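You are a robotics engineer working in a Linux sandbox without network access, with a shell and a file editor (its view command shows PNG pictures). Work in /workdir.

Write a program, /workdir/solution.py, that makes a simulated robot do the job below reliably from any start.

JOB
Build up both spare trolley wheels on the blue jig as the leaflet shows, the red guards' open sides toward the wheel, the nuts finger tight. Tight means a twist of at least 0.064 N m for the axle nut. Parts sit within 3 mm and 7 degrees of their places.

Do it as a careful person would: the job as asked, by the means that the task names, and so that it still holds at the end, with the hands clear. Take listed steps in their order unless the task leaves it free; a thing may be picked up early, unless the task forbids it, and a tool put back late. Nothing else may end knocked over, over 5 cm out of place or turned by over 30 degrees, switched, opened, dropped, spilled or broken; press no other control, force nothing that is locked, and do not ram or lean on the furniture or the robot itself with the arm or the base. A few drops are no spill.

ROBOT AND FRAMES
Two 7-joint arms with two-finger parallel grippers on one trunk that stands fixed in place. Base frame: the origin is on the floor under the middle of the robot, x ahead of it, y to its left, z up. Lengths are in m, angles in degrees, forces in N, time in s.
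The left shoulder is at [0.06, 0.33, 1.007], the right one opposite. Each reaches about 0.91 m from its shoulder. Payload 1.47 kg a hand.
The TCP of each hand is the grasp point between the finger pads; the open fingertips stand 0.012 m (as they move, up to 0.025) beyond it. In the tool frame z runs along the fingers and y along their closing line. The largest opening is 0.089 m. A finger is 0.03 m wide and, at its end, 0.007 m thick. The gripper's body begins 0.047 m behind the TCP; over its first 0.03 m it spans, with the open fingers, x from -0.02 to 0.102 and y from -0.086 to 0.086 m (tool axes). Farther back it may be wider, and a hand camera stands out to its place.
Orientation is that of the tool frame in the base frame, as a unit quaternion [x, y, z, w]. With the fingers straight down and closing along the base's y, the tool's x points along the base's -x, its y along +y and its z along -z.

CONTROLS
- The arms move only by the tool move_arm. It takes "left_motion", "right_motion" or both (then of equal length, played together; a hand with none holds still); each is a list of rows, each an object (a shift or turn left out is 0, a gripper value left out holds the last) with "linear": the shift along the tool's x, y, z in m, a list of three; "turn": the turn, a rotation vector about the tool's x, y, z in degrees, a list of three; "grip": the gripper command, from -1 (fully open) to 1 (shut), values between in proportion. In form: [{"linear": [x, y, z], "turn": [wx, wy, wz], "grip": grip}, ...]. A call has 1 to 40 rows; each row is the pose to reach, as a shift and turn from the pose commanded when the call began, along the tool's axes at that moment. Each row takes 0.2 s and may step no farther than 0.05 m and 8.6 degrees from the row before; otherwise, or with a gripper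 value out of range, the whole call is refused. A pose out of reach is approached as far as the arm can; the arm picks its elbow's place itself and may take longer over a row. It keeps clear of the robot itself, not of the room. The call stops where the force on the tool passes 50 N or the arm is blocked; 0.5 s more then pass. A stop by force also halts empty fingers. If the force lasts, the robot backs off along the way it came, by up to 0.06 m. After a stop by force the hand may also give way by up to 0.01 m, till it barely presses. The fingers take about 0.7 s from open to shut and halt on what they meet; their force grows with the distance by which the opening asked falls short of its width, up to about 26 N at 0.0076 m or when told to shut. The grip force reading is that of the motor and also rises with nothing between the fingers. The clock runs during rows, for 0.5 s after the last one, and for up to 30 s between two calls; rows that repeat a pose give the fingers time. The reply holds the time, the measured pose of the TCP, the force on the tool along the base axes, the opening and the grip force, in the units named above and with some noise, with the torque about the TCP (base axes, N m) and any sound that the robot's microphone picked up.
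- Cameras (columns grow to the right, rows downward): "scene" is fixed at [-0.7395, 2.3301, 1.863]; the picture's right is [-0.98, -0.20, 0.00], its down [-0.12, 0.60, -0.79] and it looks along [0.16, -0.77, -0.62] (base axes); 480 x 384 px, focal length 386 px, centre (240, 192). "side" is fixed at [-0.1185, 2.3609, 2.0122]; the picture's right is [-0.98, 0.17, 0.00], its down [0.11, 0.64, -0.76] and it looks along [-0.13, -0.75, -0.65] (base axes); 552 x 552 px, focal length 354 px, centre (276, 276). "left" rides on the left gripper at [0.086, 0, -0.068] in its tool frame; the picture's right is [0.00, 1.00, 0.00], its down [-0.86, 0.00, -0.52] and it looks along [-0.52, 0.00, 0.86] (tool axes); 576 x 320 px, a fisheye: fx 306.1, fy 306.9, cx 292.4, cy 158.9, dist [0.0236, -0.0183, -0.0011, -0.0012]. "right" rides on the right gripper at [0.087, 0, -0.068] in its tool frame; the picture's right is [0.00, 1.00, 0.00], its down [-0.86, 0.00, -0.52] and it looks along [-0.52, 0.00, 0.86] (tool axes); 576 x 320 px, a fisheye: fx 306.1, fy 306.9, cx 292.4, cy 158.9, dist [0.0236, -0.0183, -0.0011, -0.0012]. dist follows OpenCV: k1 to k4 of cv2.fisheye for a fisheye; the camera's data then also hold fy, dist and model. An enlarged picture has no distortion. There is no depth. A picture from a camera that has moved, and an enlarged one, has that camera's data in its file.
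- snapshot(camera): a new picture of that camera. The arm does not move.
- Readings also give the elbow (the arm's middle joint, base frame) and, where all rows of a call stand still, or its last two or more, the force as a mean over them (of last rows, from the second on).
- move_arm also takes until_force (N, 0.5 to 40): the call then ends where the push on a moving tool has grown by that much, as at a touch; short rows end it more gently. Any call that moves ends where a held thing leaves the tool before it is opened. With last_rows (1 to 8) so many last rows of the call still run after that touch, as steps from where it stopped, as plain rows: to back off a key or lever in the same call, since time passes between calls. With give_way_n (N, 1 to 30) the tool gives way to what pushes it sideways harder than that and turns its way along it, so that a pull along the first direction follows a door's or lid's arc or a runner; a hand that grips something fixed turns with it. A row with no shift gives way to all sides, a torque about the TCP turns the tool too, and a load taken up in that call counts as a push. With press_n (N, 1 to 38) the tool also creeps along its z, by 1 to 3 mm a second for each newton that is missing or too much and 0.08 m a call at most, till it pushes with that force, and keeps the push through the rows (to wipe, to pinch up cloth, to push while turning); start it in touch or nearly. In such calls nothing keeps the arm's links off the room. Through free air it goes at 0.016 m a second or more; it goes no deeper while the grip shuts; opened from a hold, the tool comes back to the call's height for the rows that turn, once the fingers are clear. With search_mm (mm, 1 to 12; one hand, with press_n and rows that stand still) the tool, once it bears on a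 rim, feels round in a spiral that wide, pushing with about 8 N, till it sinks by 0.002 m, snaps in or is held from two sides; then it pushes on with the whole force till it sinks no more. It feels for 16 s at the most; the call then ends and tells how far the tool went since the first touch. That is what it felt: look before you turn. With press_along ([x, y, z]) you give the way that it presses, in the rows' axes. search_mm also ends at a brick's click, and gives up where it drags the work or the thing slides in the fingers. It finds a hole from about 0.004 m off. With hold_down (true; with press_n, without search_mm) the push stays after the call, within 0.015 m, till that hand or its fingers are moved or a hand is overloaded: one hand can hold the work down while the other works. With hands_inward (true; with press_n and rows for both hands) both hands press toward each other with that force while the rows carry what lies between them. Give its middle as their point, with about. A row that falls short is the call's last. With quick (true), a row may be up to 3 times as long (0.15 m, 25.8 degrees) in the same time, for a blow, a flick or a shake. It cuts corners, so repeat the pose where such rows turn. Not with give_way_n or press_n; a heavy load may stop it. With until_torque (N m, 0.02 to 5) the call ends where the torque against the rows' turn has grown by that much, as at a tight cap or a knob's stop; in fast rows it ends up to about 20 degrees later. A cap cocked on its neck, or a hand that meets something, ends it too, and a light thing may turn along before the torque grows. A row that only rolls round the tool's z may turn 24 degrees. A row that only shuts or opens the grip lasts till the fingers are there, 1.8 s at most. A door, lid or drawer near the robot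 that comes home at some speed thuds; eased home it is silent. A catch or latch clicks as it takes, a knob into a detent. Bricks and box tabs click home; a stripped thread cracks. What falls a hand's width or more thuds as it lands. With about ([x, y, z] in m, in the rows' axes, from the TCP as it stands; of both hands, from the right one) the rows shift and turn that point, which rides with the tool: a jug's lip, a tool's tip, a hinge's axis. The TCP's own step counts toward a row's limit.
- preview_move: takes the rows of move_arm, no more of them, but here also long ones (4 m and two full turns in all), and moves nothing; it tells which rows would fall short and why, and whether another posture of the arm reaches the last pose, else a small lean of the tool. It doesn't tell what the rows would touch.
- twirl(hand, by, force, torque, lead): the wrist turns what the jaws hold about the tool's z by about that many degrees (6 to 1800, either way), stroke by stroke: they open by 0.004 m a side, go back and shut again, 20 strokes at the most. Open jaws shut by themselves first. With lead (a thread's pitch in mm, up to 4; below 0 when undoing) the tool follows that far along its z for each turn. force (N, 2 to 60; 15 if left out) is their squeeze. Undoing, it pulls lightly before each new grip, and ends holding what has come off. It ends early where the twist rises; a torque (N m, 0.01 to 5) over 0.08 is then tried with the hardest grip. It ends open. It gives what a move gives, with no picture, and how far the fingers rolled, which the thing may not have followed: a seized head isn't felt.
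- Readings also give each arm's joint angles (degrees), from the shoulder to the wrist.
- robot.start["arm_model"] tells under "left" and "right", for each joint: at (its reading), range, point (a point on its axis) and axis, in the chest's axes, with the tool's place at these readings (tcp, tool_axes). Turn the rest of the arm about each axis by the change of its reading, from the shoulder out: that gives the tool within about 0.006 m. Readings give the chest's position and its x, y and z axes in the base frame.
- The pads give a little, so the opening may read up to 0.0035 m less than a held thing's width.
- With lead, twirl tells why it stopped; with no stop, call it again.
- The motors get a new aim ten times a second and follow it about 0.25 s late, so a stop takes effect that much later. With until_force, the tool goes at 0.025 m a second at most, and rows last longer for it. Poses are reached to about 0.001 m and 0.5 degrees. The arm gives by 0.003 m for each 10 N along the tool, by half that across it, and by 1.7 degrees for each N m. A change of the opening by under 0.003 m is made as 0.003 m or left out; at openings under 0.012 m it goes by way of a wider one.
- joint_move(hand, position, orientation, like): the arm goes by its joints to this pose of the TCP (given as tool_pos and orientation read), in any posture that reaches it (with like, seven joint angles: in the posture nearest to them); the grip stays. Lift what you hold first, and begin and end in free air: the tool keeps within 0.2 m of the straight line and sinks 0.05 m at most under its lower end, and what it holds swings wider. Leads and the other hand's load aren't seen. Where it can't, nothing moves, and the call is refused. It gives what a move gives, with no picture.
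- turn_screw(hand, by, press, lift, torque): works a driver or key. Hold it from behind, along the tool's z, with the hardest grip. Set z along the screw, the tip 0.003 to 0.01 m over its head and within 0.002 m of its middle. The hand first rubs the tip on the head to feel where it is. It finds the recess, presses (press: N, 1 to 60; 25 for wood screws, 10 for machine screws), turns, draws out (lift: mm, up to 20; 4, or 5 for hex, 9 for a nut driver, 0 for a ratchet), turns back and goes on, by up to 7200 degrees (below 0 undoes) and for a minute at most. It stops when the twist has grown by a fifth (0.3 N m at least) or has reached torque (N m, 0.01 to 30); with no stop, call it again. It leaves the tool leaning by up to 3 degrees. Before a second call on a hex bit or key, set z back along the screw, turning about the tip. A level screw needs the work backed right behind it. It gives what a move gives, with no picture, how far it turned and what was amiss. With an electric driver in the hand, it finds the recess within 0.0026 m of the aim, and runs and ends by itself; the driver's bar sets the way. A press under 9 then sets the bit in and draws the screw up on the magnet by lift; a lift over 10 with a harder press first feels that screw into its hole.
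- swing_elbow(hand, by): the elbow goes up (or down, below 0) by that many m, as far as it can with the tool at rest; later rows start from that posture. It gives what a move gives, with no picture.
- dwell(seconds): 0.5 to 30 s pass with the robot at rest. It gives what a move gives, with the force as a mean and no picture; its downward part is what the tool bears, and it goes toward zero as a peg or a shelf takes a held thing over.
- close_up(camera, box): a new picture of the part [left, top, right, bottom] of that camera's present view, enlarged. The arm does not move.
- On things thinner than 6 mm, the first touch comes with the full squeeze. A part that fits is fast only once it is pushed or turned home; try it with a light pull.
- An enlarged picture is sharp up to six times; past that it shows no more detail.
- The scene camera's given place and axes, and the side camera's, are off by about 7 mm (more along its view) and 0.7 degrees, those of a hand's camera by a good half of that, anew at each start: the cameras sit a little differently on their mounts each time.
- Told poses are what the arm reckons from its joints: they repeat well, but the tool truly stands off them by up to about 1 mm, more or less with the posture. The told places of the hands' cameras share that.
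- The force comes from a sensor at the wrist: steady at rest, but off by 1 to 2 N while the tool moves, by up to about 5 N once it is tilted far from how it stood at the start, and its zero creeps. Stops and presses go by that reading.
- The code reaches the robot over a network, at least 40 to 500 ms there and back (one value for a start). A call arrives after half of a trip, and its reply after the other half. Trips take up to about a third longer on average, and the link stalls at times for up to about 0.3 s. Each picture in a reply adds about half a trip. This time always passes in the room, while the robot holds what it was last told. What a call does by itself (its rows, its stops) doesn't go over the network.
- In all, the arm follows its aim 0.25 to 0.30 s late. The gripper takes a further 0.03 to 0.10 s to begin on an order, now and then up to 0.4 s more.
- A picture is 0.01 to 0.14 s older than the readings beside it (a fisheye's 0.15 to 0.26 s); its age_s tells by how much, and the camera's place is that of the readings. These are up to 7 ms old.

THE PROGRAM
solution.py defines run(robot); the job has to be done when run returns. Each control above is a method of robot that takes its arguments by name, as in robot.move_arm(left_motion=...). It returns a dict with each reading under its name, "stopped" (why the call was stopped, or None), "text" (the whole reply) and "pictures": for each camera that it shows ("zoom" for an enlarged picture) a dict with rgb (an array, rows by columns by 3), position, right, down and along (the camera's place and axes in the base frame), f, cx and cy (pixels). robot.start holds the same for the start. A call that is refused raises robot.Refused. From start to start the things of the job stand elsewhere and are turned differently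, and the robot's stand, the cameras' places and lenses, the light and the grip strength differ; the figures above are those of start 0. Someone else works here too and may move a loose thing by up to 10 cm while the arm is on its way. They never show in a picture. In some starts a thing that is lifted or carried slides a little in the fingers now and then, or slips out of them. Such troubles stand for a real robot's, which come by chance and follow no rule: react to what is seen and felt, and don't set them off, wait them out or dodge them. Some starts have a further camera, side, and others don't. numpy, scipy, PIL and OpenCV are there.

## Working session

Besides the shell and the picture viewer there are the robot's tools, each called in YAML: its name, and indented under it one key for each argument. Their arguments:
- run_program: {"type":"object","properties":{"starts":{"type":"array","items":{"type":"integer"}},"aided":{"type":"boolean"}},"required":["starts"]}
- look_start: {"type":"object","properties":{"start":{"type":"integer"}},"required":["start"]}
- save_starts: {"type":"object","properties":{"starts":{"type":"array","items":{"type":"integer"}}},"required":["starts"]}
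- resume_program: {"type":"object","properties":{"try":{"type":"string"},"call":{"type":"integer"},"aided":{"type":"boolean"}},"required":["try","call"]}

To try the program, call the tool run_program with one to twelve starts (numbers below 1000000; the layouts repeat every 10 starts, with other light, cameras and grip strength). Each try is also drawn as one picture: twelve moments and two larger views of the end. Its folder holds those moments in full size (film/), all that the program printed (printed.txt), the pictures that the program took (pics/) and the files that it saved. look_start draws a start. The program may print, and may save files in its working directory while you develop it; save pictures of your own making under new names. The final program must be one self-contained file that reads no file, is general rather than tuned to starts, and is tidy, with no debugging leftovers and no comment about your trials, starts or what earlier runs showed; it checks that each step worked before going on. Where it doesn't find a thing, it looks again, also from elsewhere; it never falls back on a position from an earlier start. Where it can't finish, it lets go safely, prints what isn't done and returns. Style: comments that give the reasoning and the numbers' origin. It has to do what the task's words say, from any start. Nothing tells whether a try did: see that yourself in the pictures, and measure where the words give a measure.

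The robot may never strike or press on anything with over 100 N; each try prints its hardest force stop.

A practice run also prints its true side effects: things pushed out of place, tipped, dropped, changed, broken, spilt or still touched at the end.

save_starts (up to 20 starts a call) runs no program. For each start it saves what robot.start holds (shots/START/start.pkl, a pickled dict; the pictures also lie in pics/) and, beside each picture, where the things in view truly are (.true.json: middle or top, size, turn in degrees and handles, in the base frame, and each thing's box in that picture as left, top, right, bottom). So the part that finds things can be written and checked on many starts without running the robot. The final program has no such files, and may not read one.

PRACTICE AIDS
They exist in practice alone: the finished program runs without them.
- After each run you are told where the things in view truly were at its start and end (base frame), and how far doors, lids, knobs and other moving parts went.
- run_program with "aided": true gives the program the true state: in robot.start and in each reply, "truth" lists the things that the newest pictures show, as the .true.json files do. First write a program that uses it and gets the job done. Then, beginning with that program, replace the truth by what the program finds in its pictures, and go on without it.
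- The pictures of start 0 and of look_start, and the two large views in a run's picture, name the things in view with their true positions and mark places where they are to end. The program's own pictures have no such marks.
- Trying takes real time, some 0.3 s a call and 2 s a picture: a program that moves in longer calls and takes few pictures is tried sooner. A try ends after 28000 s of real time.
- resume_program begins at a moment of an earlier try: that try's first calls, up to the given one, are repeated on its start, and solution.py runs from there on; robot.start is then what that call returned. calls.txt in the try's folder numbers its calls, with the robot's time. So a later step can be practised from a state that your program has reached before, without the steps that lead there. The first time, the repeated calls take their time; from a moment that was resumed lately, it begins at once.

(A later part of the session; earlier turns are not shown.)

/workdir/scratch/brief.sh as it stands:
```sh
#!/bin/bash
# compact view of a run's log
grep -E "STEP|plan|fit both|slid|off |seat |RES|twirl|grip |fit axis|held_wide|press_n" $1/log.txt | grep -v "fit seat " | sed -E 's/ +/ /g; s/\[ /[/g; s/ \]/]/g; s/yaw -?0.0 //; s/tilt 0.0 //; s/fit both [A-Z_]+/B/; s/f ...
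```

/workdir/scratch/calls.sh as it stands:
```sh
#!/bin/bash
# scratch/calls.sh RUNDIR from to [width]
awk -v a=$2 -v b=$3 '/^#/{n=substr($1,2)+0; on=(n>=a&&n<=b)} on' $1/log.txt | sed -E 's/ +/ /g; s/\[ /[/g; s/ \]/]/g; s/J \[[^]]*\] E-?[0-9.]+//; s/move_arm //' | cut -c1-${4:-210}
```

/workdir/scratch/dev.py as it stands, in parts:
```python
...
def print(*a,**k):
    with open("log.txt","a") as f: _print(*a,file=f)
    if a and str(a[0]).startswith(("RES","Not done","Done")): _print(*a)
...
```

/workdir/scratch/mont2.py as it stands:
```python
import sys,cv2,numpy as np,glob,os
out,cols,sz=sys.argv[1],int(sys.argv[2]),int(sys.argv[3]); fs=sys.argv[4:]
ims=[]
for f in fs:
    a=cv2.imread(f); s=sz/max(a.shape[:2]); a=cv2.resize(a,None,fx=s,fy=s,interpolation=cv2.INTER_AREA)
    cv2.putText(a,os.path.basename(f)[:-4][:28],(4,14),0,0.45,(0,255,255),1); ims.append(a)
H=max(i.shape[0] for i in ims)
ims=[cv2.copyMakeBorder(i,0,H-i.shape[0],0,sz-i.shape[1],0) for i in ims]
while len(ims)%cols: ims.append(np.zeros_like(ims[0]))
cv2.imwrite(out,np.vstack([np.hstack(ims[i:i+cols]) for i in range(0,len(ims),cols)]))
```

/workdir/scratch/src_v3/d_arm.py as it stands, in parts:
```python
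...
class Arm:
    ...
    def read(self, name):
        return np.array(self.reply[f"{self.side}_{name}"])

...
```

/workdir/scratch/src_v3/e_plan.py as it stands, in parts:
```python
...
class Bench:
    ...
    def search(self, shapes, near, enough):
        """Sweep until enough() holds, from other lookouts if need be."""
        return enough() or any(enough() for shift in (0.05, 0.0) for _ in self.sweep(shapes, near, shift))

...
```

```bash
cd /workdir; for s in 66 76; do echo == $s; grep -E "loose" runs/026_start$s/log.txt | tr '\n' ';' | sed 's/  */ /g'; echo; scratch/brief.sh runs/026_start$s 600; done; scratch/calls.sh runs/026_start76 103 208 170 | grep -v "fit tile" | tail -70
```

```text
== 66
 loose BEARING [ 600. -383. 759.] 0.6; loose BOLT [ 533. -381. 745.] 0.6; loose NUT [ 658. -379. 757.] 0.73; loose BEARING [ 595. -328. 759.] 0.57; loose BEARING [ 588. -271. 747.] 0.54; loose BOLT [ 653. -322. 747.] 0.71; loose SPACER [ 648. -266. 752.] 0.48; loose BOLT [ 867. -303. 746.] 0.59; loose BEARING [ 585. -216. 759.] 0.63; loose SPACER [ 643. -214. 753.] 0.5; loose WHEEL [823. 33. 740.] 0.73; loose GUARD_UP [615. 198. 757.] 0.73; loose GUARD_DOWN [699. 219. 751.] 0.74; loose GUARD_UP [594. 281. 757.] 0.74; loose GUARD_DOWN [678. 302. 750.] 0.81; loose WHEEL [887. 195. 738.] 0.66;

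STEP bolt left | plan right turn -2 lean 2 awk 2; end turn -4 lean 2 jig [-0.8 0. 48.2] |RES trouble bolt left it is not as it was seen 107 |
STEP bolt left |RES tuck 2 184 | plan right turn 2 lean 2 awk 2; end turn -4 lean 2 jig [-0.8 0. 48.2] | B [531.71 -380.61 741.39] yaw 1.7 sup 0.51  | plan right turn -2 lean 2 awk 2; end turn -9 lean 2 jig [-0.8 0. 48.2] | A [685.33 29.85 752.75] yaw 29.9 sup 0.41 | slid [0.09 -0.57 0.13] [-0.4 -0.3 -0.5] | off [0.79 -0.26 8.58] | off [0.89 0.24 2.68] to go 2.7 | off [0.89 0.24 2.58] to go 2.6 |RES search |#207 t516 move_arm right {'press_n': 8, 'search_mm': 3, 'press_along': [-0.0364765331705226, -0.00013190067878887223, 0.9993345011206564]} [0.6848, 0.0291, 0.8065] F [2.4, 0.0, 7.7] op 0.00
STEP bolt left | plan left turn 2 lean 0 awk 1; end turn -19 lean 0 jig [0. -0. 48.2] |RES trouble bolt left it is not as it was seen 219 |
STEP bolt left | plan right turn 6 lean 54 awk 55; end turn 58 lean -40 stand [1.5 -0. 36.9] |
STEP bolt left | plan left turn -0 lean 0 awk 1; end turn -9 lean 0 jig [-0. 0. 48.2] | B [558.56 -117.89 738.66] yaw -97.2 tilt 0.4 sup 0.49  | plan left turn -0 lean 0 awk 1; end turn -9 lean 0 jig [-0. 0. 48.2] | A [684.58 25.44 752.65] yaw 29.7 sup 0.45 | slid [0.38 -0.86 -0.13] [-0.3 -0.6 -0.2] | off [-0.3 0.15 8.2] | off [-0.1 0.25 0.1] to go 0.1 | off [-0.1 0.25 0.1] to go 0.1 | off [-0.1 0.25 0.1] to go 0.1 | seat BOLT_END [3.2 -0.63 4.87] 1.87 [0.0, 0.19] |RES trouble bolt left it is not in its place 261 |
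STEP bolt left | plan left turn -1 lean -0 awk 3; end turn 1 lean -0 jig [0. -0. 48.2] | A [684.38 25.82 752.32] yaw 29.0 sup 0.48 | slid [0.12 -0.77 -0.26] [-0.5 0.1 -1.7] | off [0.26 -0.2 8.39] | off [0.36 -0.3 3.39] to go 3.4 | off [0.46 -0.5 3.39] to go 3.4 |RES search |#283 t672 move_arm left {'press_n': 8, 'search_mm': 3, 'press_along': [-0.0024192410706692534, -0.0014667524440037738, 0.9999959979469465]} [0.6841, 0.0249, 0.8038] F [1.4, 2.6, 6.9] op 0.0082 g 26.9 J [13 58 23 61 -22 64 6] E0.246 the left tool went since the first touch: [-0.0006, -0.0001, -0.0058] | fit held_wide BOLT [6
STEP bolt left | plan left turn 2 lean 13 awk 13; end turn 1 lean -0 jig [-0. 0. 48.2] |RES trouble bolt left it is not as it was seen 298 |
STEP bolt left | plan left turn -0 lean -0 awk 1; end turn -4 lean 0 jig [0. 0. 48.2] | A [684.41 25.49 752.75] yaw 29.8 sup 0.46 | slid [-0.09 -0.86 -0.67] [-0.2 0.2 -0.3] | off [0.02 0.48 8.32] | off [0.12 0.48 -0.38] to go -0.4 | off [0.12 0.48 -0.38] to go -0.4 | off [0.12 0.48 -0.38] to go -0.4 | seat BOLT_END [0. 0. 0.] 0.0 [0.0, 0.0] |RES trouble bolt left it is not in its place 324 |
STEP bolt left | plan left turn 2 lean 1 awk 2; end turn 1 lean 2 jig [-0.8 0. 48.2] | A [684.42 25.4 752.71] yaw 29.8 sup 0.44 | slid [-0.15 -0.57 -0.23] [-0.5 0.6 2.1] | off [0.31 0.73 8.02] | off [-0.19 0.23 0.42] to go 0.4 | off [-0.19 0.23 0.42] to go 0.4 | off [-0.19 0.23 0.42] to go 0.4 | seat BOLT_END [3.09 -0.34 4.61] 2.23 [0.0, 0.18] |RES trouble bolt left it is not in its place 350 |
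STEP bolt left | plan left turn -2 lean 1 awk 3; end turn 1 lean 2 jig [-0.8 -0. 48.2] | A [684.55 25.59 752.7] yaw 29.8 sup 0.45 | slid [0.44 -0.84 -0.13] [-0.5 0.3 -3.1] | off [-0.02 0.33 7.98] | off [0.48 -0.07 0.28] to go 0.3 | off [0.48 -0.07 0.28] to go 0.3 | off [0.48 -0.07 0.28] to go 0.3 | seat BOLT_END [0. 0. -0.] 0.0 [0.0, 0.0] |RES trouble bolt left it is not in its place 376 |
== 76
 loose BEARING [ 601. -381. 758.] 0.57; loose BOLT [ 534. -379. 745.] 0.53; loose NUT [ 659. -377. 755.] 0.74; loose BEARING [ 596. -325. 759.] 0.57; loose BEARING [ 590. -270. 756.] 0.54; loose BOLT [ 653. -320. 748.] 0.55; loose SPACER [ 648. -263. 752.] 0.5; loose BOLT [ 867. -300. 744.] 0.55; loose BEARING [ 586. -213. 758.] 0.61; loose SPACER [ 644. -210. 753.] 0.5; loose WHEEL [822. 36. 740.] 0.72; loose GUARD_UP [616. 198. 757.] 0.82; loose GUARD_DOWN [700. 219. 751.] 0.85; loose GUARD_UP [595. 281. 758.] 0.81; loose GUARD_DOWN [678. 303. 752.] 0.91; loose WHEEL [888. 196. 740.] 0.68;

STEP bolt left | plan right turn 2 lean 2 awk 2; end turn 9 lean 2 jig [-0.8 0. 48.2] |RES trouble bolt left it is not as it was seen 107 |
STEP bolt left | plan right turn -2 lean 24 awk 24; end turn -26 lean 24 jig [-20.7 -0. 46.2] | B [867.67 -299.35 739.86] yaw 24.8 sup 0.58  | plan right turn -2 lean 24 awk 24; end turn -26 lean 24 jig [-20.7 0. 46.2] |RES tuck 1 205 |
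#113 t343 right [0.6195, -0.2334, 0.8822] F [-0.6, 0.0, 0.0] op 0.0888 g 0.1  
#115 t345 right [0.6198, -0.3735, 0.8824] F [-0.7, -0.4, -0.1] op 0.0888 g 0.0  
 fit hunt BOLT [653. -320.17 762.41] yaw 5.1 tilt 14.5 sup 0.40 d017
#117 t349 right [0.5943, -0.3741, 0.8718] F [-0.8, -0.1, -0.5] op 0.0888 g 0.0  
#119 t351 right [0.5943, -0.234, 0.8713] F [-0.6, -0.3, -0.2] op 0.0888 g 0.0  
#121 t355 right [0.5943, -0.2341, 0.8713] F [-0.8, -0.4, -0.3] op 0.0888 g 0.1  
#123 t357 right [0.5943, -0.374, 0.8724] F [-1.0, 0.0, -0.6] op 0.0888 g 0.0  
 fit hunt BOLT [653.45 -320.17 762.73] yaw 125.6 tilt 13.5 sup 0.44 d019
#125 t361 right [0.5569, -0.3741, 0.8979] F [-0.7, 0.0, -0.3] op 0.0888 g 0.2  
#127 t364 right [0.5572, -0.234, 0.8972] F [-0.5, 0.1, 0.0] op 0.0888 g 0.0  
#129 t370 right [0.6813, -0.234, 0.8701] F [-0.9, -0.3, -0.3] op 0.0888 g 0.0  
#131 t372 right [0.6814, -0.3741, 0.8706] F [-0.5, 0.1, -0.2] op 0.0888 g 0.1  
#133 t375 right [0.6174, -0.3001, 0.8825] F [-0.5, 0.1, -0.1] op 0.0888 g 0.1  
#135 t378 right [0.6172, -0.1599, 0.8823] F [-0.6, 0.1, 0.1] op 0.0888 g 0.0  
#137 t380 right [0.6172, -0.234, 0.8827] F [-0.4, 0.1, 0.0] op 0.0888 g 0.0  
#139 t383 right [0.6174, -0.3738, 0.8827] F [-0.7, 0.2, -0.1] op 0.0888 g 0.1  
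#141 t387 right [0.5572, -0.3003, 0.8978] F [-0.2, 0.1, 0.2] op 0.0888 g 0.1  
#143 t389 right [0.5576, -0.1594, 0.8978] F [-0.3, 0.1, 0.4] op 0.0888 g 0.0  
#145 t395 right [0.6814, -0.1601, 0.8708] F [-0.8, 0.2, -0.2] op 0.0888 g 0.1  
#147 t398 right [0.6811, -0.2996, 0.8702] F [-0.4, 0.1, -0.1] op 0.0888 g 0.0  
#149 t401 right [0.5572, -0.2347, 0.8977] F [-0.1, -0.1, 0.4] op 0.0888 g 0.1  
#151 t403 right [0.557, -0.3741, 0.8976] F [-0.2, 0.0, 0.1] op 0.0888 g 0.1  
#153 t409 right [0.6811, -0.3743, 0.87] F [-0.5, 0.0, -0.2] op 0.0888 g 0.1  
#155 t412 right [0.6817, -0.2335, 0.8701] F [-0.6, -0.3, -0.2] op 0.0888 g 0.0  
#157 t415 right [0.5306, -0.2335, 0.8844] F [-0.2, -0.1, -0.1] op 0.0888 g 0.0  
#159 t418 right [0.5304, -0.3736, 0.8845] F [0.0, 0.0, -0.2] op 0.0888 g 0.0  
#161 t424 right [0.6598, -0.3742, 0.8632] F [-0.5, -0.1, -0.4] op 0.0888 g 0.0  
#163 t426 right [0.66, -0.2341, 0.8631] F [-0.3, 0.1, -0.6] op 0.0888 g 0.0  
#165 t429 right [0.5936, -0.3, 0.8711] F [-0.3, -0.3, -0.4] op 0.0888 g 0.1  
#167 t431 right [0.5942, -0.1599, 0.8718] F [-0.1, -0.2, -0.1] op 0.0888 g 0.0  
#169 t434 right [0.594, -0.234, 0.872] F [-0.5, -0.1, -0.3] op 0.0888 g 0.0  
#171 t436 right [0.5942, -0.374, 0.8721] F [-0.5, 0.1, -0.2] op 0.0888 g 0.1  
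#173 t440 right [0.5301, -0.3004, 0.8842] F [-0.3, -0.1, 0.0] op 0.0888 g 0.1  
#175 t442 right [0.531, -0.1594, 0.8845] F [-0.5, 0.0, -0.1] op 0.0888 g 0.1  
#177 t448 right [0.6599, -0.16, 0.8631] F [-0.9, -0.1, -0.5] op 0.0888 g 0.0  
#179 t451 right [0.6598, -0.2997, 0.8631] F [-0.6, 0.0, -0.4] op 0.0888 g 0.1  
#181 t454 right [0.5302, -0.2339, 0.8848] F [-0.3, 0.1, -0.4] op 0.0888 g 0.2  
#183 t456 right [0.5304, -0.3737, 0.8842] F [-0.2, -0.1, -0.3] op 0.0888 g 0.1  
#185 t460 right [0.6601, -0.3741, 0.863] F [-0.8, -0.1, -0.3] op 0.0888 g 0.0  
#187 t462 right [0.66, -0.2345, 0.8637] F [-0.8, -0.1, -0.3] op 0.0888 g 0.1  
 plan right turn -2 lean 24 awk 24; end turn -26 lean 24 jig [-20.7 -0. 46.2]
#189 t467 right [0.5593, -0.3297, 1.019] F [-0.2, -0.2, -0.3] op 0.0888 g 0.1  
#190 t468 joint_move right [0.5601, -0.3301, 1.0206] F [-0.2, -0.5, -0.1] op 0.0888 g 0.1  
#191 t472 right [0.8322, -0.3005, 0.8537] F [-0.3, -0.1, 0.0] op 0.0176 g 0.0  
 fit first BOLT [867.71 -299.27 740.42] yaw 24.9 tilt 0.0 sup 0.69 d036
#193 t474 right [0.8681, -0.2993, 0.8219] F [-0.4, -0.1, 0.0] op 0.0176 g 0.1  
 fit second BOLT [867.97 -299.37 740.65] yaw 24.9 tilt 0.0 sup 0.60 d037
 fit both BOLT [867.67 -299.35 739.86] yaw 24.8 tilt 0.0 sup 0.58 
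 plan right turn -2 lean 24 awk 24; end turn -26 lean 24 jig [-20.7 0. 46.2]
#195 t476 right [0.8682, -0.2994, 0.8155] F [-0.5, -0.2, -0.5] op 0.0176 g 0.0  
#196 t479 right {'until_force': 6} [0.8678, -0.2992, 0.7903] F [-0.7, -0.1, -0.5] op 0.0176 g 0.1  
 truth axle bolt [0.867 -0.3 0.761] tilt 0 yaw 145.0
#197 t480 right [0.8678, -0.2992, 0.7904] F [-0.6, 0.1, -0.1] op 0.0081 g 27.9  
 truth axle bolt [0.867 -0.3 0.775] tilt 0 yaw 145.0
#198 t482 right {'until_force': 15} [0.8675, -0.299, 0.8043] F [-0.6, -0.1, -0.2] op 0.0081 g 28.0  
 truth axle bolt [0.76 0.073 0.794] tilt 0 yaw 147.0
#199 t488 right [0.7599, 0.0739, 0.8235] F [-0.2, -0.2, -0.6] op 0.0081 g 28.1  right hand out of reach, approached as far as the arm can: row 28 (row 28: the arm is stre
Not done: left bolt, right bolt, left lower guard, right lower guard, left lower bearing, right lower bearing, left spacer, right spacer, left wheel, right wheel, left up
 truth axle bolt [0.759 0.076 0.795] tilt 1 yaw 147.0
#200 t489 right [0.7585, 0.0773, 0.8236] F [-0.5, -0.5, -0.2] op 0.0081 g 27.8  right hand out of reach, approached as far as the arm can: row 2 (row 2: the arm is stretc
 truth axle bolt [0.758 0.076 0.761] tilt 1 yaw 147.0
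#201 t496 right {'until_force': 4} [0.7581, 0.077, 0.7903] F [-0.8, -0.3, 0.6] op 0.0081 g 28.4  
 truth axle bolt [0.758 0.076 0.761] tilt 0 yaw 147.0
#202 t497 right [0.7581, 0.0772, 0.7896] F [-0.2, -0.1, -0.3] op 0.0176 g 0.1  
#203 t499 right [0.7572, 0.0768, 0.8499] F [-0.6, -0.1, -0.2] op 0.0176 g 0.0  
#204 t500 right [0.7569, 0.0767, 0.8619] F [-0.6, 0.2, -0.2] op 0.0176 g 0.1  right hand out of reach, approached as far as the arm can: row 1 (row 1: the arm is stretche
#205 t501 joint_move right [0.7566, 0.0762, 0.8622] F [-0.5, -0.1, -0.5] op 0.0176 g 0.1  
RES tuck 1 205
#206 t505 right [0.5598, -0.3301, 1.0199] F [-0.3, 0.4, 0.2] op 0.0176 g 0.1  
#207 t506 joint_move right [0.5599, -0.3302, 1.0198] F [-0.4, 0.1, -0.1] op 0.0176 g 0.2  
```

```bash
cd /workdir; scratch/calls.sh runs/026_start66 198 216 330; scratch/calls.sh runs/026_start66 277 290 330;  grep -o "truth [a-z ]*" runs/026_start66/log.txt | sort | uniq -c
```

```text
#198 t482 right {'until_force': 6} [0.531, -0.3806, 0.7889] F [-0.1, 0.4, 0.2] op 0.0177 g 0.1  
#199 t484 right [0.5309, -0.3805, 0.7891] F [-0.2, 0.4, 0.5] op 0.0075 g 26.8  
 truth axle bolt [0.531 -0.38 0.776] tilt 0 yaw 62.0
#200 t485 right {'until_force': 15} [0.5305, -0.3802, 0.8035] F [-0.3, 0.3, -0.1] op 0.0075 g 26.6  
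 truth axle bolt [0.62 0.007 0.792] tilt 0 yaw 91.0
#201 t492 right [0.6201, 0.0065, 0.8195] F [-0.5, 0.3, -0.1] op 0.0075 g 26.7  
 fit axis SOCKET [685.33 29.85 752.75] yaw 29.9 tilt 0.0 sup 0.41 d038
 fit held BOLT [620.72 7.17 771.67] yaw 31.2 tilt 0.5 sup 0.76 d039
 slid [0.09 -0.57 0.13] [-0.4 -0.3 -0.5]
 truth axle bolt [0.685 0.03 0.787] tilt 0 yaw 90.0
#204 t495 right [0.6854, 0.0289, 0.8148] F [-0.3, 0.4, 0.1] op 0.0075 g 26.9  
 off [0.79 -0.26 8.58]
 truth axle bolt [0.685 0.03 0.781] tilt 0 yaw 90.0
#205 t497 right {'until_force': 6} [0.6855, 0.0294, 0.8089] F [-1.7, -0.7, 4.1] op 0.0075 g 26.8  
 off [0.89 0.24 2.68] to go 2.7
#206 t499 right {'until_force': 12} [0.6855, 0.0294, 0.8088] F [-3.3, -1.5, 6.8] op 0.0075 g 26.2  
 off [0.89 0.24 2.58] to go 2.6
RES search
#207 t516 right {'press_n': 8, 'search_mm': 3, 'press_along': [-0.0364765331705226, -0.00013190067878887223, 0.9993345011206564]} [0.6848, 0.0291, 0.8065] F [2.4, 0.0, 7.7] op 0.0075 g 27.7  the right tool went since the first touch: [-0.0005, -0.0002, -0.002]
 fit held BOLT [682.88 28.96 758.79] yaw 34.8 tilt 0.9 sup 0.35 d040
 fit held_wide BOLT [685.21 29.48 764.] yaw 29.5 tilt 5.3 sup 0.39 d041
 slid [1.46 0.03 -5.17] [-0.2 -5.5 -1.8]
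 off [-0.12 -0.37 5.61] to go 5.6
 truth axle bolt [0.62 0.006 0.779] tilt 31 yaw 98.0
#209 t520 right [0.618, 0.005, 0.8067] F [-0.2, 0.5, 0.0] op 0.0075 g 26.5  
 fit axis SOCKET [684.01 30.98 752.59] yaw 30.8 tilt 0.0 sup 0.00 d042
RES trouble bolt left its place on the jig can't be seen 210
 truth axle bolt [0.561 -0.119 0.776] tilt 38 yaw 99.0
#211 t524 right [0.5559, -0.1224, 0.8034] F [-0.3, 0.4, 0.2] op 0.0075 g 27.0  
 truth axle bolt [0.561 -0.119 0.761] tilt 38 yaw 99.0
#212 t528 right {'until_force': 4} [0.5561, -0.122, 0.7882] F [-0.5, 0.2, 0.5] op 0.0075 g 26.9  stopped in row 17 (right hand): the force on the tool changed by as much as was asked; the commanded pose now lies on the row's line, as far along as the tool got
 truth axle bolt [0.554 -0.127 0.745] tilt 94 yaw 121.0
#213 t529 right [0.5561, -0.122, 0.7882] F [-0.4, 0.4, 0.3] op 0.0177 g 0.0  
#214 t530 right [0.5553, -0.1224, 0.8497] F [-0.4, 0.1, 0.0] op 0.0177 g 0.0  
#215 t531 right [0.5554, -0.1223, 0.8989] F [0.0, 0.0, 0.1] op 0.0177 g 0.0  
STEP bolt left
 plan left turn 2 lean 0 awk 1; end turn -19 lean 0 jig [0. -0. 48.2]
#216 t534 right [0.5603, -0.3295, 1.0206] F [0.0, 0.6, 0.1] op 0.0177 g 0.0  
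#277 t649 left [0.6226, 0.059, 0.8195] F [-0.2, -0.5, 0.0] op 0.0082 g 27.1  
 fit axis SOCKET [684.38 25.82 752.32] yaw 29.0 tilt 0.0 sup 0.48 d054
 fit held BOLT [622.6 59.61 771.68] yaw 92.3 tilt 0.5 sup 0.60 d055
 slid [0.12 -0.77 -0.26] [-0.5 0.1 -1.7]
 truth axle bolt [0.685 0.025 0.789] tilt 1 yaw 149.0
#280 t652 left [0.6846, 0.025, 0.8146] F [-0.2, -0.2, 0.0] op 0.0082 g 26.7  
 off [0.26 -0.2 8.39]
 truth axle bolt [0.686 0.025 0.784] tilt 1 yaw 149.0
#281 t654 left {'until_force': 6} [0.6847, 0.0249, 0.8096] F [-2.4, 0.8, 4.5] op 0.0082 g 27.1  
 off [0.36 -0.3 3.39] to go 3.4
 truth axle bolt [0.686 0.024 0.784] tilt 0 yaw 149.0
#282 t655 left {'until_force': 12} [0.6848, 0.0247, 0.8096] F [-5.0, 2.2, 9.9] op 0.0082 g 27.1  
 off [0.46 -0.5 3.39] to go 3.4
RES search
 truth axle bolt [0.686 0.024 0.781] tilt 1 yaw 148.0
#283 t672 left {'press_n': 8, 'search_mm': 3, 'press_along': [-0.0024192410706692534, -0.0014667524440037738, 0.9999959979469465]} [0.6841, 0.0249, 0.8038] F [1.4, 2.6, 6.9] op 0.0082 g 26.9  the left tool went since the first touch: [-0.0006, -0.0001, -0.0058]
 fit held BOLT [684.47 26.46 756.06] yaw 88.3 tilt 1.9 sup 0.30 d056
 fit held_wide BOLT [677.95 30.34 763.26] yaw 86.8 tilt 3.5 sup 0.37 d057
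 slid [-9.47 -0.57 -7.5] [0.4 1.8 0.4]
 off [-6.43 4.53 4.87] to go 4.9
 truth axle bolt [0.628 0.049 0.785] tilt 12 yaw 156.0
#285 t676 left [0.6257, 0.0499, 0.8076] F [0.2, -0.2, -0.1] op 0.0082 g 27.1  
 fit axis SOCKET [684.19 25.73 752.14] yaw 29.8 tilt 0.0 sup 0.52 d058
 fit held BOLT [616.93 54.96 767.38] yaw 93.2 tilt 2.2 sup 0.31 d059
 fit held_wide BOLT [626.24 51.1 776.3] yaw 89.6 tilt 33.2 sup 0.44 d060
 slid [-1.65 -0.34 -5.58] [0. 31.5 -0.1]
 truth axle bolt [0.62 0.053 0.78] tilt 8 yaw 154.0
#288 t679 left [0.6256, 0.0499, 0.8017] F [0.0, -0.1, 0.5] op 0.0082 g 26.9  left hand out of reach, approached as far as the arm can: row 4 (row 4: the arm is stretched; short by 0.002 m and 6.0 degrees)
 off [-67.66 30.41 13.98]
RES trouble bolt left the arm fell short 288
 truth axle bolt [0.617 0.048 0.78] tilt 8 yaw 153.0
#289 t680 left [0.623, 0.0454, 0.8024] F [-0.3, -0.3, 0.2] op 0.0082 g 27.3  left hand out of reach, approached as far as the arm can: row 2 (row 2: the arm is stretched; short by 0.008 m and 1.0 degrees)
 truth axle bolt [0.617 0.048 0.762] tilt 8 yaw 153.0
#290 t684 left {'until_force': 4} [0.6225, 0.0458, 0.7842] F [-0.1, 0.1, 0.7] op 0.0082 g 26.5  stopped in row 20 (left hand): the force on the tool changed by as much as was asked; the commanded pose now lies on the row's line, as far along as the tool got
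 truth axle bolt [0.615 0.05 0.761] tilt 0 yaw 153.0
     39 truth axle bolt 
      2 truth axle nut 
      4 truth ball bearing 
      2 truth brass spacer 
      2 truth spare wheel 
      4 truth thread guard 
```

```bash
cd /workdir; for s in 61 63; do echo == $s; grep -E "loose WHEEL" runs/026_start$s/log.txt; awk '/STEP wheel right/{n++} n>=1&&n<=2' runs/026_start$s/log.txt | grep -E "STEP|truth spare|fit (first|second|hunt|both)|plan|RES" | head -12 | cut -c1-130; done; echo; scratch/brief.sh runs/026_start67 500
```

```text
== 61
   loose WHEEL [815.  29. 741.] 0.73
   loose WHEEL [861. 208. 740.] 0.67
STEP wheel right
   plan left turn -1 lean 26 awk 26; end turn 0 lean 26 jig [-19.2   0.   40.7]
   fit first WHEEL [861.97 208.36 740.81] yaw 0.0 tilt 0.0 sup 0.71 d093
      truth spare wheel [0.801 0.189 0.752] tilt 0 yaw 61.0
      truth spare wheel [0.787 0.185 0.752] tilt 0 yaw 61.0
   fit second WHEEL [861.72 208.39 736.81] yaw 0.0 tilt 0.0 sup 0.00 d094
RES trouble wheel right it is not as it was seen 315
STEP wheel right
   fit hunt WHEEL [786.09 185.19 740.43] yaw -0.0 tilt 0.2 sup 0.71 d100
   plan left turn 1 lean 18 awk 18; end turn 0 lean 18 jig [-16.   -0.   42.8]
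      truth spare wheel [0.786 0.185 0.766] tilt 0 yaw 61.0
      truth spare wheel [ 0.629 -0.062  0.823] tilt 0 yaw 36.0
== 63
   loose WHEEL [818. -18. 741.] 0.76
   loose WHEEL [883. 287. 742.] 0.74
STEP wheel right
   plan left turn -2 lean 30 awk 30; end turn 0 lean 30 jig [-20.8   0.   40.1]
   fit first WHEEL [882.38 285.61 741.65] yaw 0.0 tilt 0.0 sup 0.74 d089
      truth spare wheel [0.825 0.277 0.752] tilt 0 yaw 158.0
   fit second WHEEL [882.26 285.62 737.65] yaw 0.0 tilt 0.0 sup 0.00 d090
RES trouble wheel right it is not as it was seen 302
STEP wheel right
   fit hunt WHEEL [825.04 277.9  741.07] yaw -0.1 tilt 0.6 sup 0.70 d092
   plan left turn -1 lean 18 awk 19; end turn 0 lean 18 jig [-16.    0.   42.8]
      truth spare wheel [0.825 0.278 0.766] tilt 0 yaw 158.0
      truth spare wheel [ 0.628 -0.061  0.822] tilt 0 yaw 129.0
      truth spare wheel [ 0.629 -0.06   0.822] tilt 0 yaw 129.0


STEP bolt left | plan right turn 1 lean 14 awk 14; end turn 19 lean 14 jig [-14.4 0. 47.5] | B [775.56 -65.63 739.77] yaw 66.6 sup 0.56  | plan right turn 1 lean 14 awk 14; end turn 19 lean 14 jig [-14.4 0. 47.5] | A [684.55 -19.92 753.74] yaw 28.7 sup 0.51 | slid [-0.19 -0.13 -0.04] [-0.2 0.1 0.2] | off [0.22 0.17 8.68] | off [0.29 0.22 2.78] to go 2.8 | off [0.29 0.22 2.68] to go 2.7 |RES search |#116 t429 move_arm right {'press_n': 8, 'search_mm': 3, 'press_along': [-0.24371742153655288, 0.00
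STEP bolt right |RES trouble bolt right there is no way to take it 131 |
STEP bolt right |RES trouble bolt right there is no way to take it 140 |
STEP bolt right |RES tuck 1 152 |RES tuck 1 155 |RES tuck 3 188 |RES tuck 1 191 |RES LEANT 192 ['the right forearm leant on something, up to 5 N'] |RES LEANT 194 ['the right forearm leant on something, up to 5 N'] |RES tuck 3 202 |RES LEANT 203 ['the right forearm leant on something, up to 19 N', 'stops so far: 1', 'stopped in row 8 (right hand): the arm was blocked; the commanded pose is now the measured one'] |RES trouble bolt right the right arm met something 203 |
STEP bolt right |RES trouble bolt right there is no way to take it 215 |
STEP bolt right |RES tuck 2 228 |RES tuck 1 231 |RES tuck 2 263 |RES tuck 1 266 |RES LEANT 267 ['the right forearm leant on something, up to 15 N', 'stops so far: 2', 'stopped in row 6 (right hand): the arm was blocked; the commanded pose is now the measured one'] |RES trouble bolt right the right arm met something 267 |RES LEANT 268 ['the right forearm leant on something, up to 27 N', 'stops so far: 3', 'stopped in row 2 (right hand): the arm was blocked; the commanded pose is now the measured 
```

```bash
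cd /workdir; awk '/^#/{n=substr($1,2)+0; on=(n>=122&&n<=206)} on' runs/026_start67/log.txt | grep -v "fit tile" | sed -E 's/ +/ /g; s/\[ /[/g; s/ \]/]/g; s/move_arm //; s/ op [0-9.]+ g [0-9.]+//; s/F \[[^]]*\] //' | cut -c1-170; grep -E "wall|loose" runs/026_start67/log.txt | sed 's/  */ /g' | tr '\n' ';'
```

```text
#122 t438 right [0.633, -0.0453, 0.85] J [26 37 0 85 0 55 0] E-0.233 
 fit seat BOLT_END [684.49 -19.51 759.51] yaw -0.0 tilt 0.3 sup 0.79 d020
 fit seat BOLT_END [684.42 -19.81 759.35] yaw -0.0 tilt 0.3 sup 0.85 d021
 seat BOLT_END [0.28 0.35 -0.77] 0.15 [0.79, 0.85]
 fit seat SOCKET [684.45 -19.8 753.48] yaw 29.1 tilt 0.4 sup 0.58 d022
 fit seat SOCKET [684.3 -19.99 753.45] yaw 85.0 tilt 0.4 sup 0.63 d023
 seat SOCKET [0.19 0.28 -1.24] 0.13 [0.58, 0.63]
STEP bolt right
#124 t443 right [0.7157, -0.2842, 0.8646] J [12 28 -8 111 5 11 1] E-0.300 
#126 t446 right [0.7149, -0.4235, 0.865] J [-12 28 5 110 12 12 -20] E-0.366 
#128 t451 right [0.7126, -0.4237, 0.8659] J [-12 28 4 110 11 13 -19] E-0.364 
#130 t454 right [0.7124, -0.2839, 0.8659] J [12 27 -8 112 3 11 3] E-0.299 
 fit hunt BOLT [775.07 -457.32 742.39] yaw 116.0 tilt 94.0 sup 0.63 d025
RES trouble bolt right there is no way to take it 131
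#132 t457 right [0.7124, -0.2835, 0.8992] J [13 23 -9 111 2 16 4] E-0.301 
STEP bolt right
#133 t458 right [0.7123, -0.2837, 0.8656] J [12 27 -8 112 3 11 3] E-0.299 
#135 t461 right [0.7111, -0.4238, 0.8658] J [-12 27 5 110 11 12 -19] E-0.365 
#137 t467 right [0.7125, -0.4242, 0.8657] J [-12 28 5 110 11 12 -19] E-0.365 
#139 t470 right [0.7118, -0.2838, 0.8658] J [12 27 -8 112 2 11 4] E-0.300 
 fit hunt BOLT [775.32 -457.6 742.38] yaw 116.0 tilt 94.0 sup 0.63 d027
RES trouble bolt right there is no way to take it 140
#141 t473 right [0.7119, -0.2839, 0.8999] J [12 23 -9 111 2 16 4] E-0.302 
STEP bolt right
#142 t474 right [0.7116, -0.2839, 0.8659] J [11 27 -7 112 3 12 3] E-0.302 
#144 t477 right [0.7117, -0.4243, 0.8658] J [-13 28 5 110 11 13 -19] E-0.367 
#146 t483 right [0.7128, -0.424, 0.8661] J [-12 28 5 110 10 13 -18] E-0.365 
#148 t486 right [0.7125, -0.2847, 0.8659] J [12 27 -8 112 2 11 4] E-0.301 
 fit hunt BOLT [775.51 -458.19 740.69] yaw 116.0 tilt 94.0 sup 0.63 d029
#150 t488 right [0.6904, -0.2837, 0.8607] J [14 25 -10 124 2 -8 5] E-0.296 
#152 t490 joint_move right [0.6903, -0.2837, 0.8606] J [14 25 -10 124 2 -8 5] E-0.296 
RES tuck 1 152
#153 t492 right [0.6898, -0.4245, 0.8608] J [-30 27 20 122 -8 -6 -6] E-0.402 
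#155 t498 joint_move right [0.69, -0.4242, 0.8608] J [-28 27 20 122 4 -6 -17] E-0.397 
RES tuck 1 155
#156 t499 right [0.6899, -0.4242, 0.8608] J [-28 27 20 122 4 -7 -17] E-0.397 
#158 t502 right [0.69, -0.2836, 0.8608] J [15 25 -9 123 14 -8 -6] E-0.293 
 fit hunt BOLT [775.78 -458.01 740.39] yaw 116.0 tilt 94.0 sup 0.62 d031
#160 t505 right [0.6465, -0.2836, 0.8762] J [26 19 -22 117 10 27 -2] E-0.286 
#162 t508 right [0.646, -0.424, 0.8763] J [9 20 -19 115 19 29 -24] E-0.325 
#164 t511 right [0.7111, -0.4236, 0.8656] J [2 28 -10 109 30 15 -33] E-0.332 
#166 t514 right [0.7114, -0.2845, 0.8662] J [26 29 -21 111 23 13 -12] E-0.268 
#168 t518 right [0.777, -0.2842, 0.86] J [16 38 -11 101 27 0 -17] E-0.277 
#170 t520 right [0.7775, -0.4235, 0.8599] J [-12 38 7 100 25 1 -32] E-0.369 
#172 t525 right [0.6464, -0.4246, 0.8762] J [-1 19 -10 115 12 28 -19] E-0.340 
#174 t528 right [0.6465, -0.2839, 0.8763] J [17 18 -12 117 4 27 2] E-0.300 
#176 t532 right [0.7774, -0.2839, 0.8601] J [12 38 -8 102 8 -1 0] E-0.292 
#178 t534 right [0.7772, -0.4233, 0.8602] J [-18 39 13 101 4 0 -16] E-0.390 
#180 t539 right [0.6248, -0.4239, 0.8667] J [-27 15 18 130 8 8 -18] E-0.372 
#182 t542 right [0.6242, -0.2836, 0.8664] J [5 13 -1 131 -13 7 16] E-0.321 
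#184 t545 right [0.69, -0.2844, 0.8599] J [14 25 -13 123 -17 -8 22] E-0.300 
#186 t547 joint_move right [0.6897, -0.2827, 0.8602] J [14 25 -10 124 -3 -8 9] E-0.297 
#187 t548 joint_move right [0.6902, -0.284, 0.86] J [15 25 -11 124 -3 -8 9] E-0.296 
#188 t550 joint_move right [0.6898, -0.2847, 0.8607] J [15 25 -9 124 14 -8 -6] E-0.293 
RES tuck 3 188
#189 t552 right [0.6898, -0.424, 0.8608] J [-28 27 20 122 3 -7 -16] E-0.397 
#191 t555 joint_move right [0.6898, -0.4238, 0.8607] J [-29 27 19 122 -10 -7 -5] E-0.401 
RES tuck 1 191
RES LEANT 192 ['the right forearm leant on something, up to 5 N']
#192 t557 right [0.7538, -0.4228, 0.8586] J [-24 38 16 111 -9 -17 -6] E-0.407 the right forearm leant on something, up to 5 N
RES LEANT 194 ['the right forearm leant on something, up to 5 N']
#194 t560 right [0.7537, -0.284, 0.8581] J [10 36 -4 113 12 -19 -5] E-0.297 the right forearm leant on something, up to 5 N
#196 t564 right [0.6242, -0.2842, 0.8667] J [28 14 -22 131 10 6 -1] E-0.291 
#198 t567 right [0.6247, -0.424, 0.867] J [-3 14 -4 128 29 9 -34] E-0.341 
#200 t569 joint_move right [0.624, -0.4243, 0.8666] J [-12 14 4 129 21 8 -29] E-0.352 
#201 t570 joint_move right [0.6239, -0.4238, 0.867] J [-26 15 16 130 8 8 -18] E-0.370 
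#202 t572 joint_move right [0.624, -0.4238, 0.8669] J [-35 16 25 130 -3 7 -10] E-0.384 
RES tuck 3 202
RES LEANT 203 ['the right forearm leant on something, up to 19 N', 'stops so far: 1', 'stopped in row 8 (right hand): the arm was blocked; the commanded pose is now the m
#203 t574 right [0.746, -0.4231, 0.8594] J [-26 37 18 113 -6 -15 -10] E-0.409 the right forearm leant on something, up to 19 N stops so far: 1 stopped in row 8 (right han
RES trouble bolt right the right arm met something 203
#204 t575 right [0.7452, -0.4239, 0.8985] J [-28 32 20 113 -6 -10 -9] E-0.406 stops so far: 1
STEP bolt right
#205 t578 right [0.7501, -0.2699, 0.9955] J [3 23 3 95 -8 32 11] E-0.319 stops so far: 1
 fit find BOLT [775.48 -455.27 756.05] yaw 120.0 tilt 94.0 sup 0.69 
 loose BEARING [ 657. -419. 758.] 0.63; loose NUT [ 715. -422. 758.] 0.77; loose NUT [ 718. -366. 758.] 0.84; loose BEARING [ 660. -363. 757.] 0.59; loose BEARING [ 663. -307. 758.] 0.62; loose SPACER [ 722. -310. 753.] 0.68; loose BEARING [ 666. -251. 757.] 0.63; loose SPACER [ 725. -253. 753.] 0.68; loose BOLT [ 779. -462. 756.] 0.55; loose WHEEL [583. -81. 739.] 0.79; loose BOLT [776. -66. 742.] 0.98; loose GUARD_DOWN [707. 132. 752.] 0.75; loose GUARD_UP [630. 171. 757.] 0.84; loose GUARD_UP [669. 247. 758.] 0.87; loose GUARD_DOWN [745. 208. 751.] 0.89; loose WHEEL [902. 214. 740.] 0.71;wall -0.554 level 0.7395753422124622;
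```

```bash
cd /workdir; python3 - <<'E'
import re,glob
for f in sorted(glob.glob('runs/026_*/log.txt')+glob.glob('runs/025_*/log.txt')):
    t=open(f).read(); m=re.search(r'wall (-[\d.]+)',t)
    if not m: continue
    w=float(m.group(1)); rows=[]
    for l in t.split('\n'):
        m=re.match(r'#(\d+) t\d+ (\w+) right .*?\[([-\d., ]+)\] F.*J \[([^\]]*)\] E(-?[\d.]+)(.*)',l)
        if m: rows.append((float(m.group(5))-w,int(m.group(1)),m.group(3),m.group(4),'LEANT' if 'leant' in m.group(6) else ''))
    rows.sort(); print(f[5:16],w,[(round(r[0],3),r[1],re.sub(' +',' ',r[3]),r[4]) for r in rows[:3]])
E
cd runs; python3 ../scratch/mont2.py ../scratch/a.png 4 380 026_start68/d069* 026_start68/d070* 026_start68/d074* 026_start68/d076* 026_start66/d015* 026_start77/d001* 026_start77/d002* 026_start65/d007*
```

```text
025_start51 -0.506 [(0.173, 54, ' 10 -4 -9 121 -1 46 2', ''), (0.177, 502, ' 3 4 -3 103 1 73 0', ''), (0.178, 86, ' 7 4 -7 104 0 72 0', '')]
025_start57 -0.556 [(0.148, 3374, '-28 33 20 117 1 -13 -16', ''), (0.149, 1479, '-27 33 18 117 -9 -12 -6', ''), (0.149, 2741, '-27 32 18 117 -7 -13 -9', '')]
026_start60 -0.504 [(0.169, 54, ' 17 -4 -15 120 -2 47 2', ''), (0.177, 381, ' 10 4 -10 103 1 73 -1', ''), (0.177, 382, ' 10 4 -10 103 1 73 -1', '')]
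026_start61 -0.504 [(0.168, 54, ' 17 -5 -15 121 -2 47 2', ''), (0.174, 601, ' 2 4 -2 103 0 72 0', ''), (0.175, 561, ' 4 4 -4 104 0 72 0', '')]
026_start62 -0.506 [(0.171, 54, ' 17 -4 -16 120 -2 47 3', ''), (0.172, 623, ' 1 33 -8 96 6 50 -33', ''), (0.174, 627, ' 1 41 -7 88 7 50 -32', '')]
026_start63 -0.504 [(0.169, 54, ' 16 -5 -15 120 -2 47 3', ''), (0.175, 517, ' 3 4 -3 104 0 72 0', ''), (0.177, 255, ' 10 4 -10 103 1 73 -1', '')]
026_start64 -0.606 [(0.225, 139, ' -7 66 -19 47 22 50 -9', ''), (0.225, 141, ' -7 66 -19 47 22 49 -9', ''), (0.225, 142, ' -7 68 -18 47 22 47 -10', '')]
026_start66 -0.508 [(0.159, 167, '-10 19 8 127 16 -2 -20', ''), (0.164, 185, ' -8 19 6 127 22 -1 -25', ''), (0.172, 175, ' 14 0 -20 136 3 32 -8', '')]
026_start67 -0.554 [(0.145, 203, '-26 37 18 113 -6 -15 -10', 'LEANT'), (0.147, 192, '-24 38 16 111 -9 -17 -6', 'LEANT'), (0.148, 204, '-28 32 20 113 -6 -10 -9', '')]
026_start68 -0.504 [(0.169, 54, ' 17 -4 -15 120 -2 47 3', ''), (0.177, 510, ' 10 4 -11 103 1 73 -1', ''), (0.177, 543, ' 9 4 -9 103 1 73 0', '')]
026_start69 -0.604 [(0.238, 415, ' -5 46 -17 83 15 52 4', ''), (0.238, 416, ' -5 46 -17 83 15 52 4', ''), (0.239, 127, ' -4 50 -20 69 17 63 -9', '')]
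026_start76 -0.504 [(0.169, 54, ' 16 -4 -14 120 -2 47 3', ''), (0.169, 159, ' 14 0 -20 136 2 33 -7', ''), (0.169, 183, ' 21 0 -27 136 2 32 -7', '')]
```

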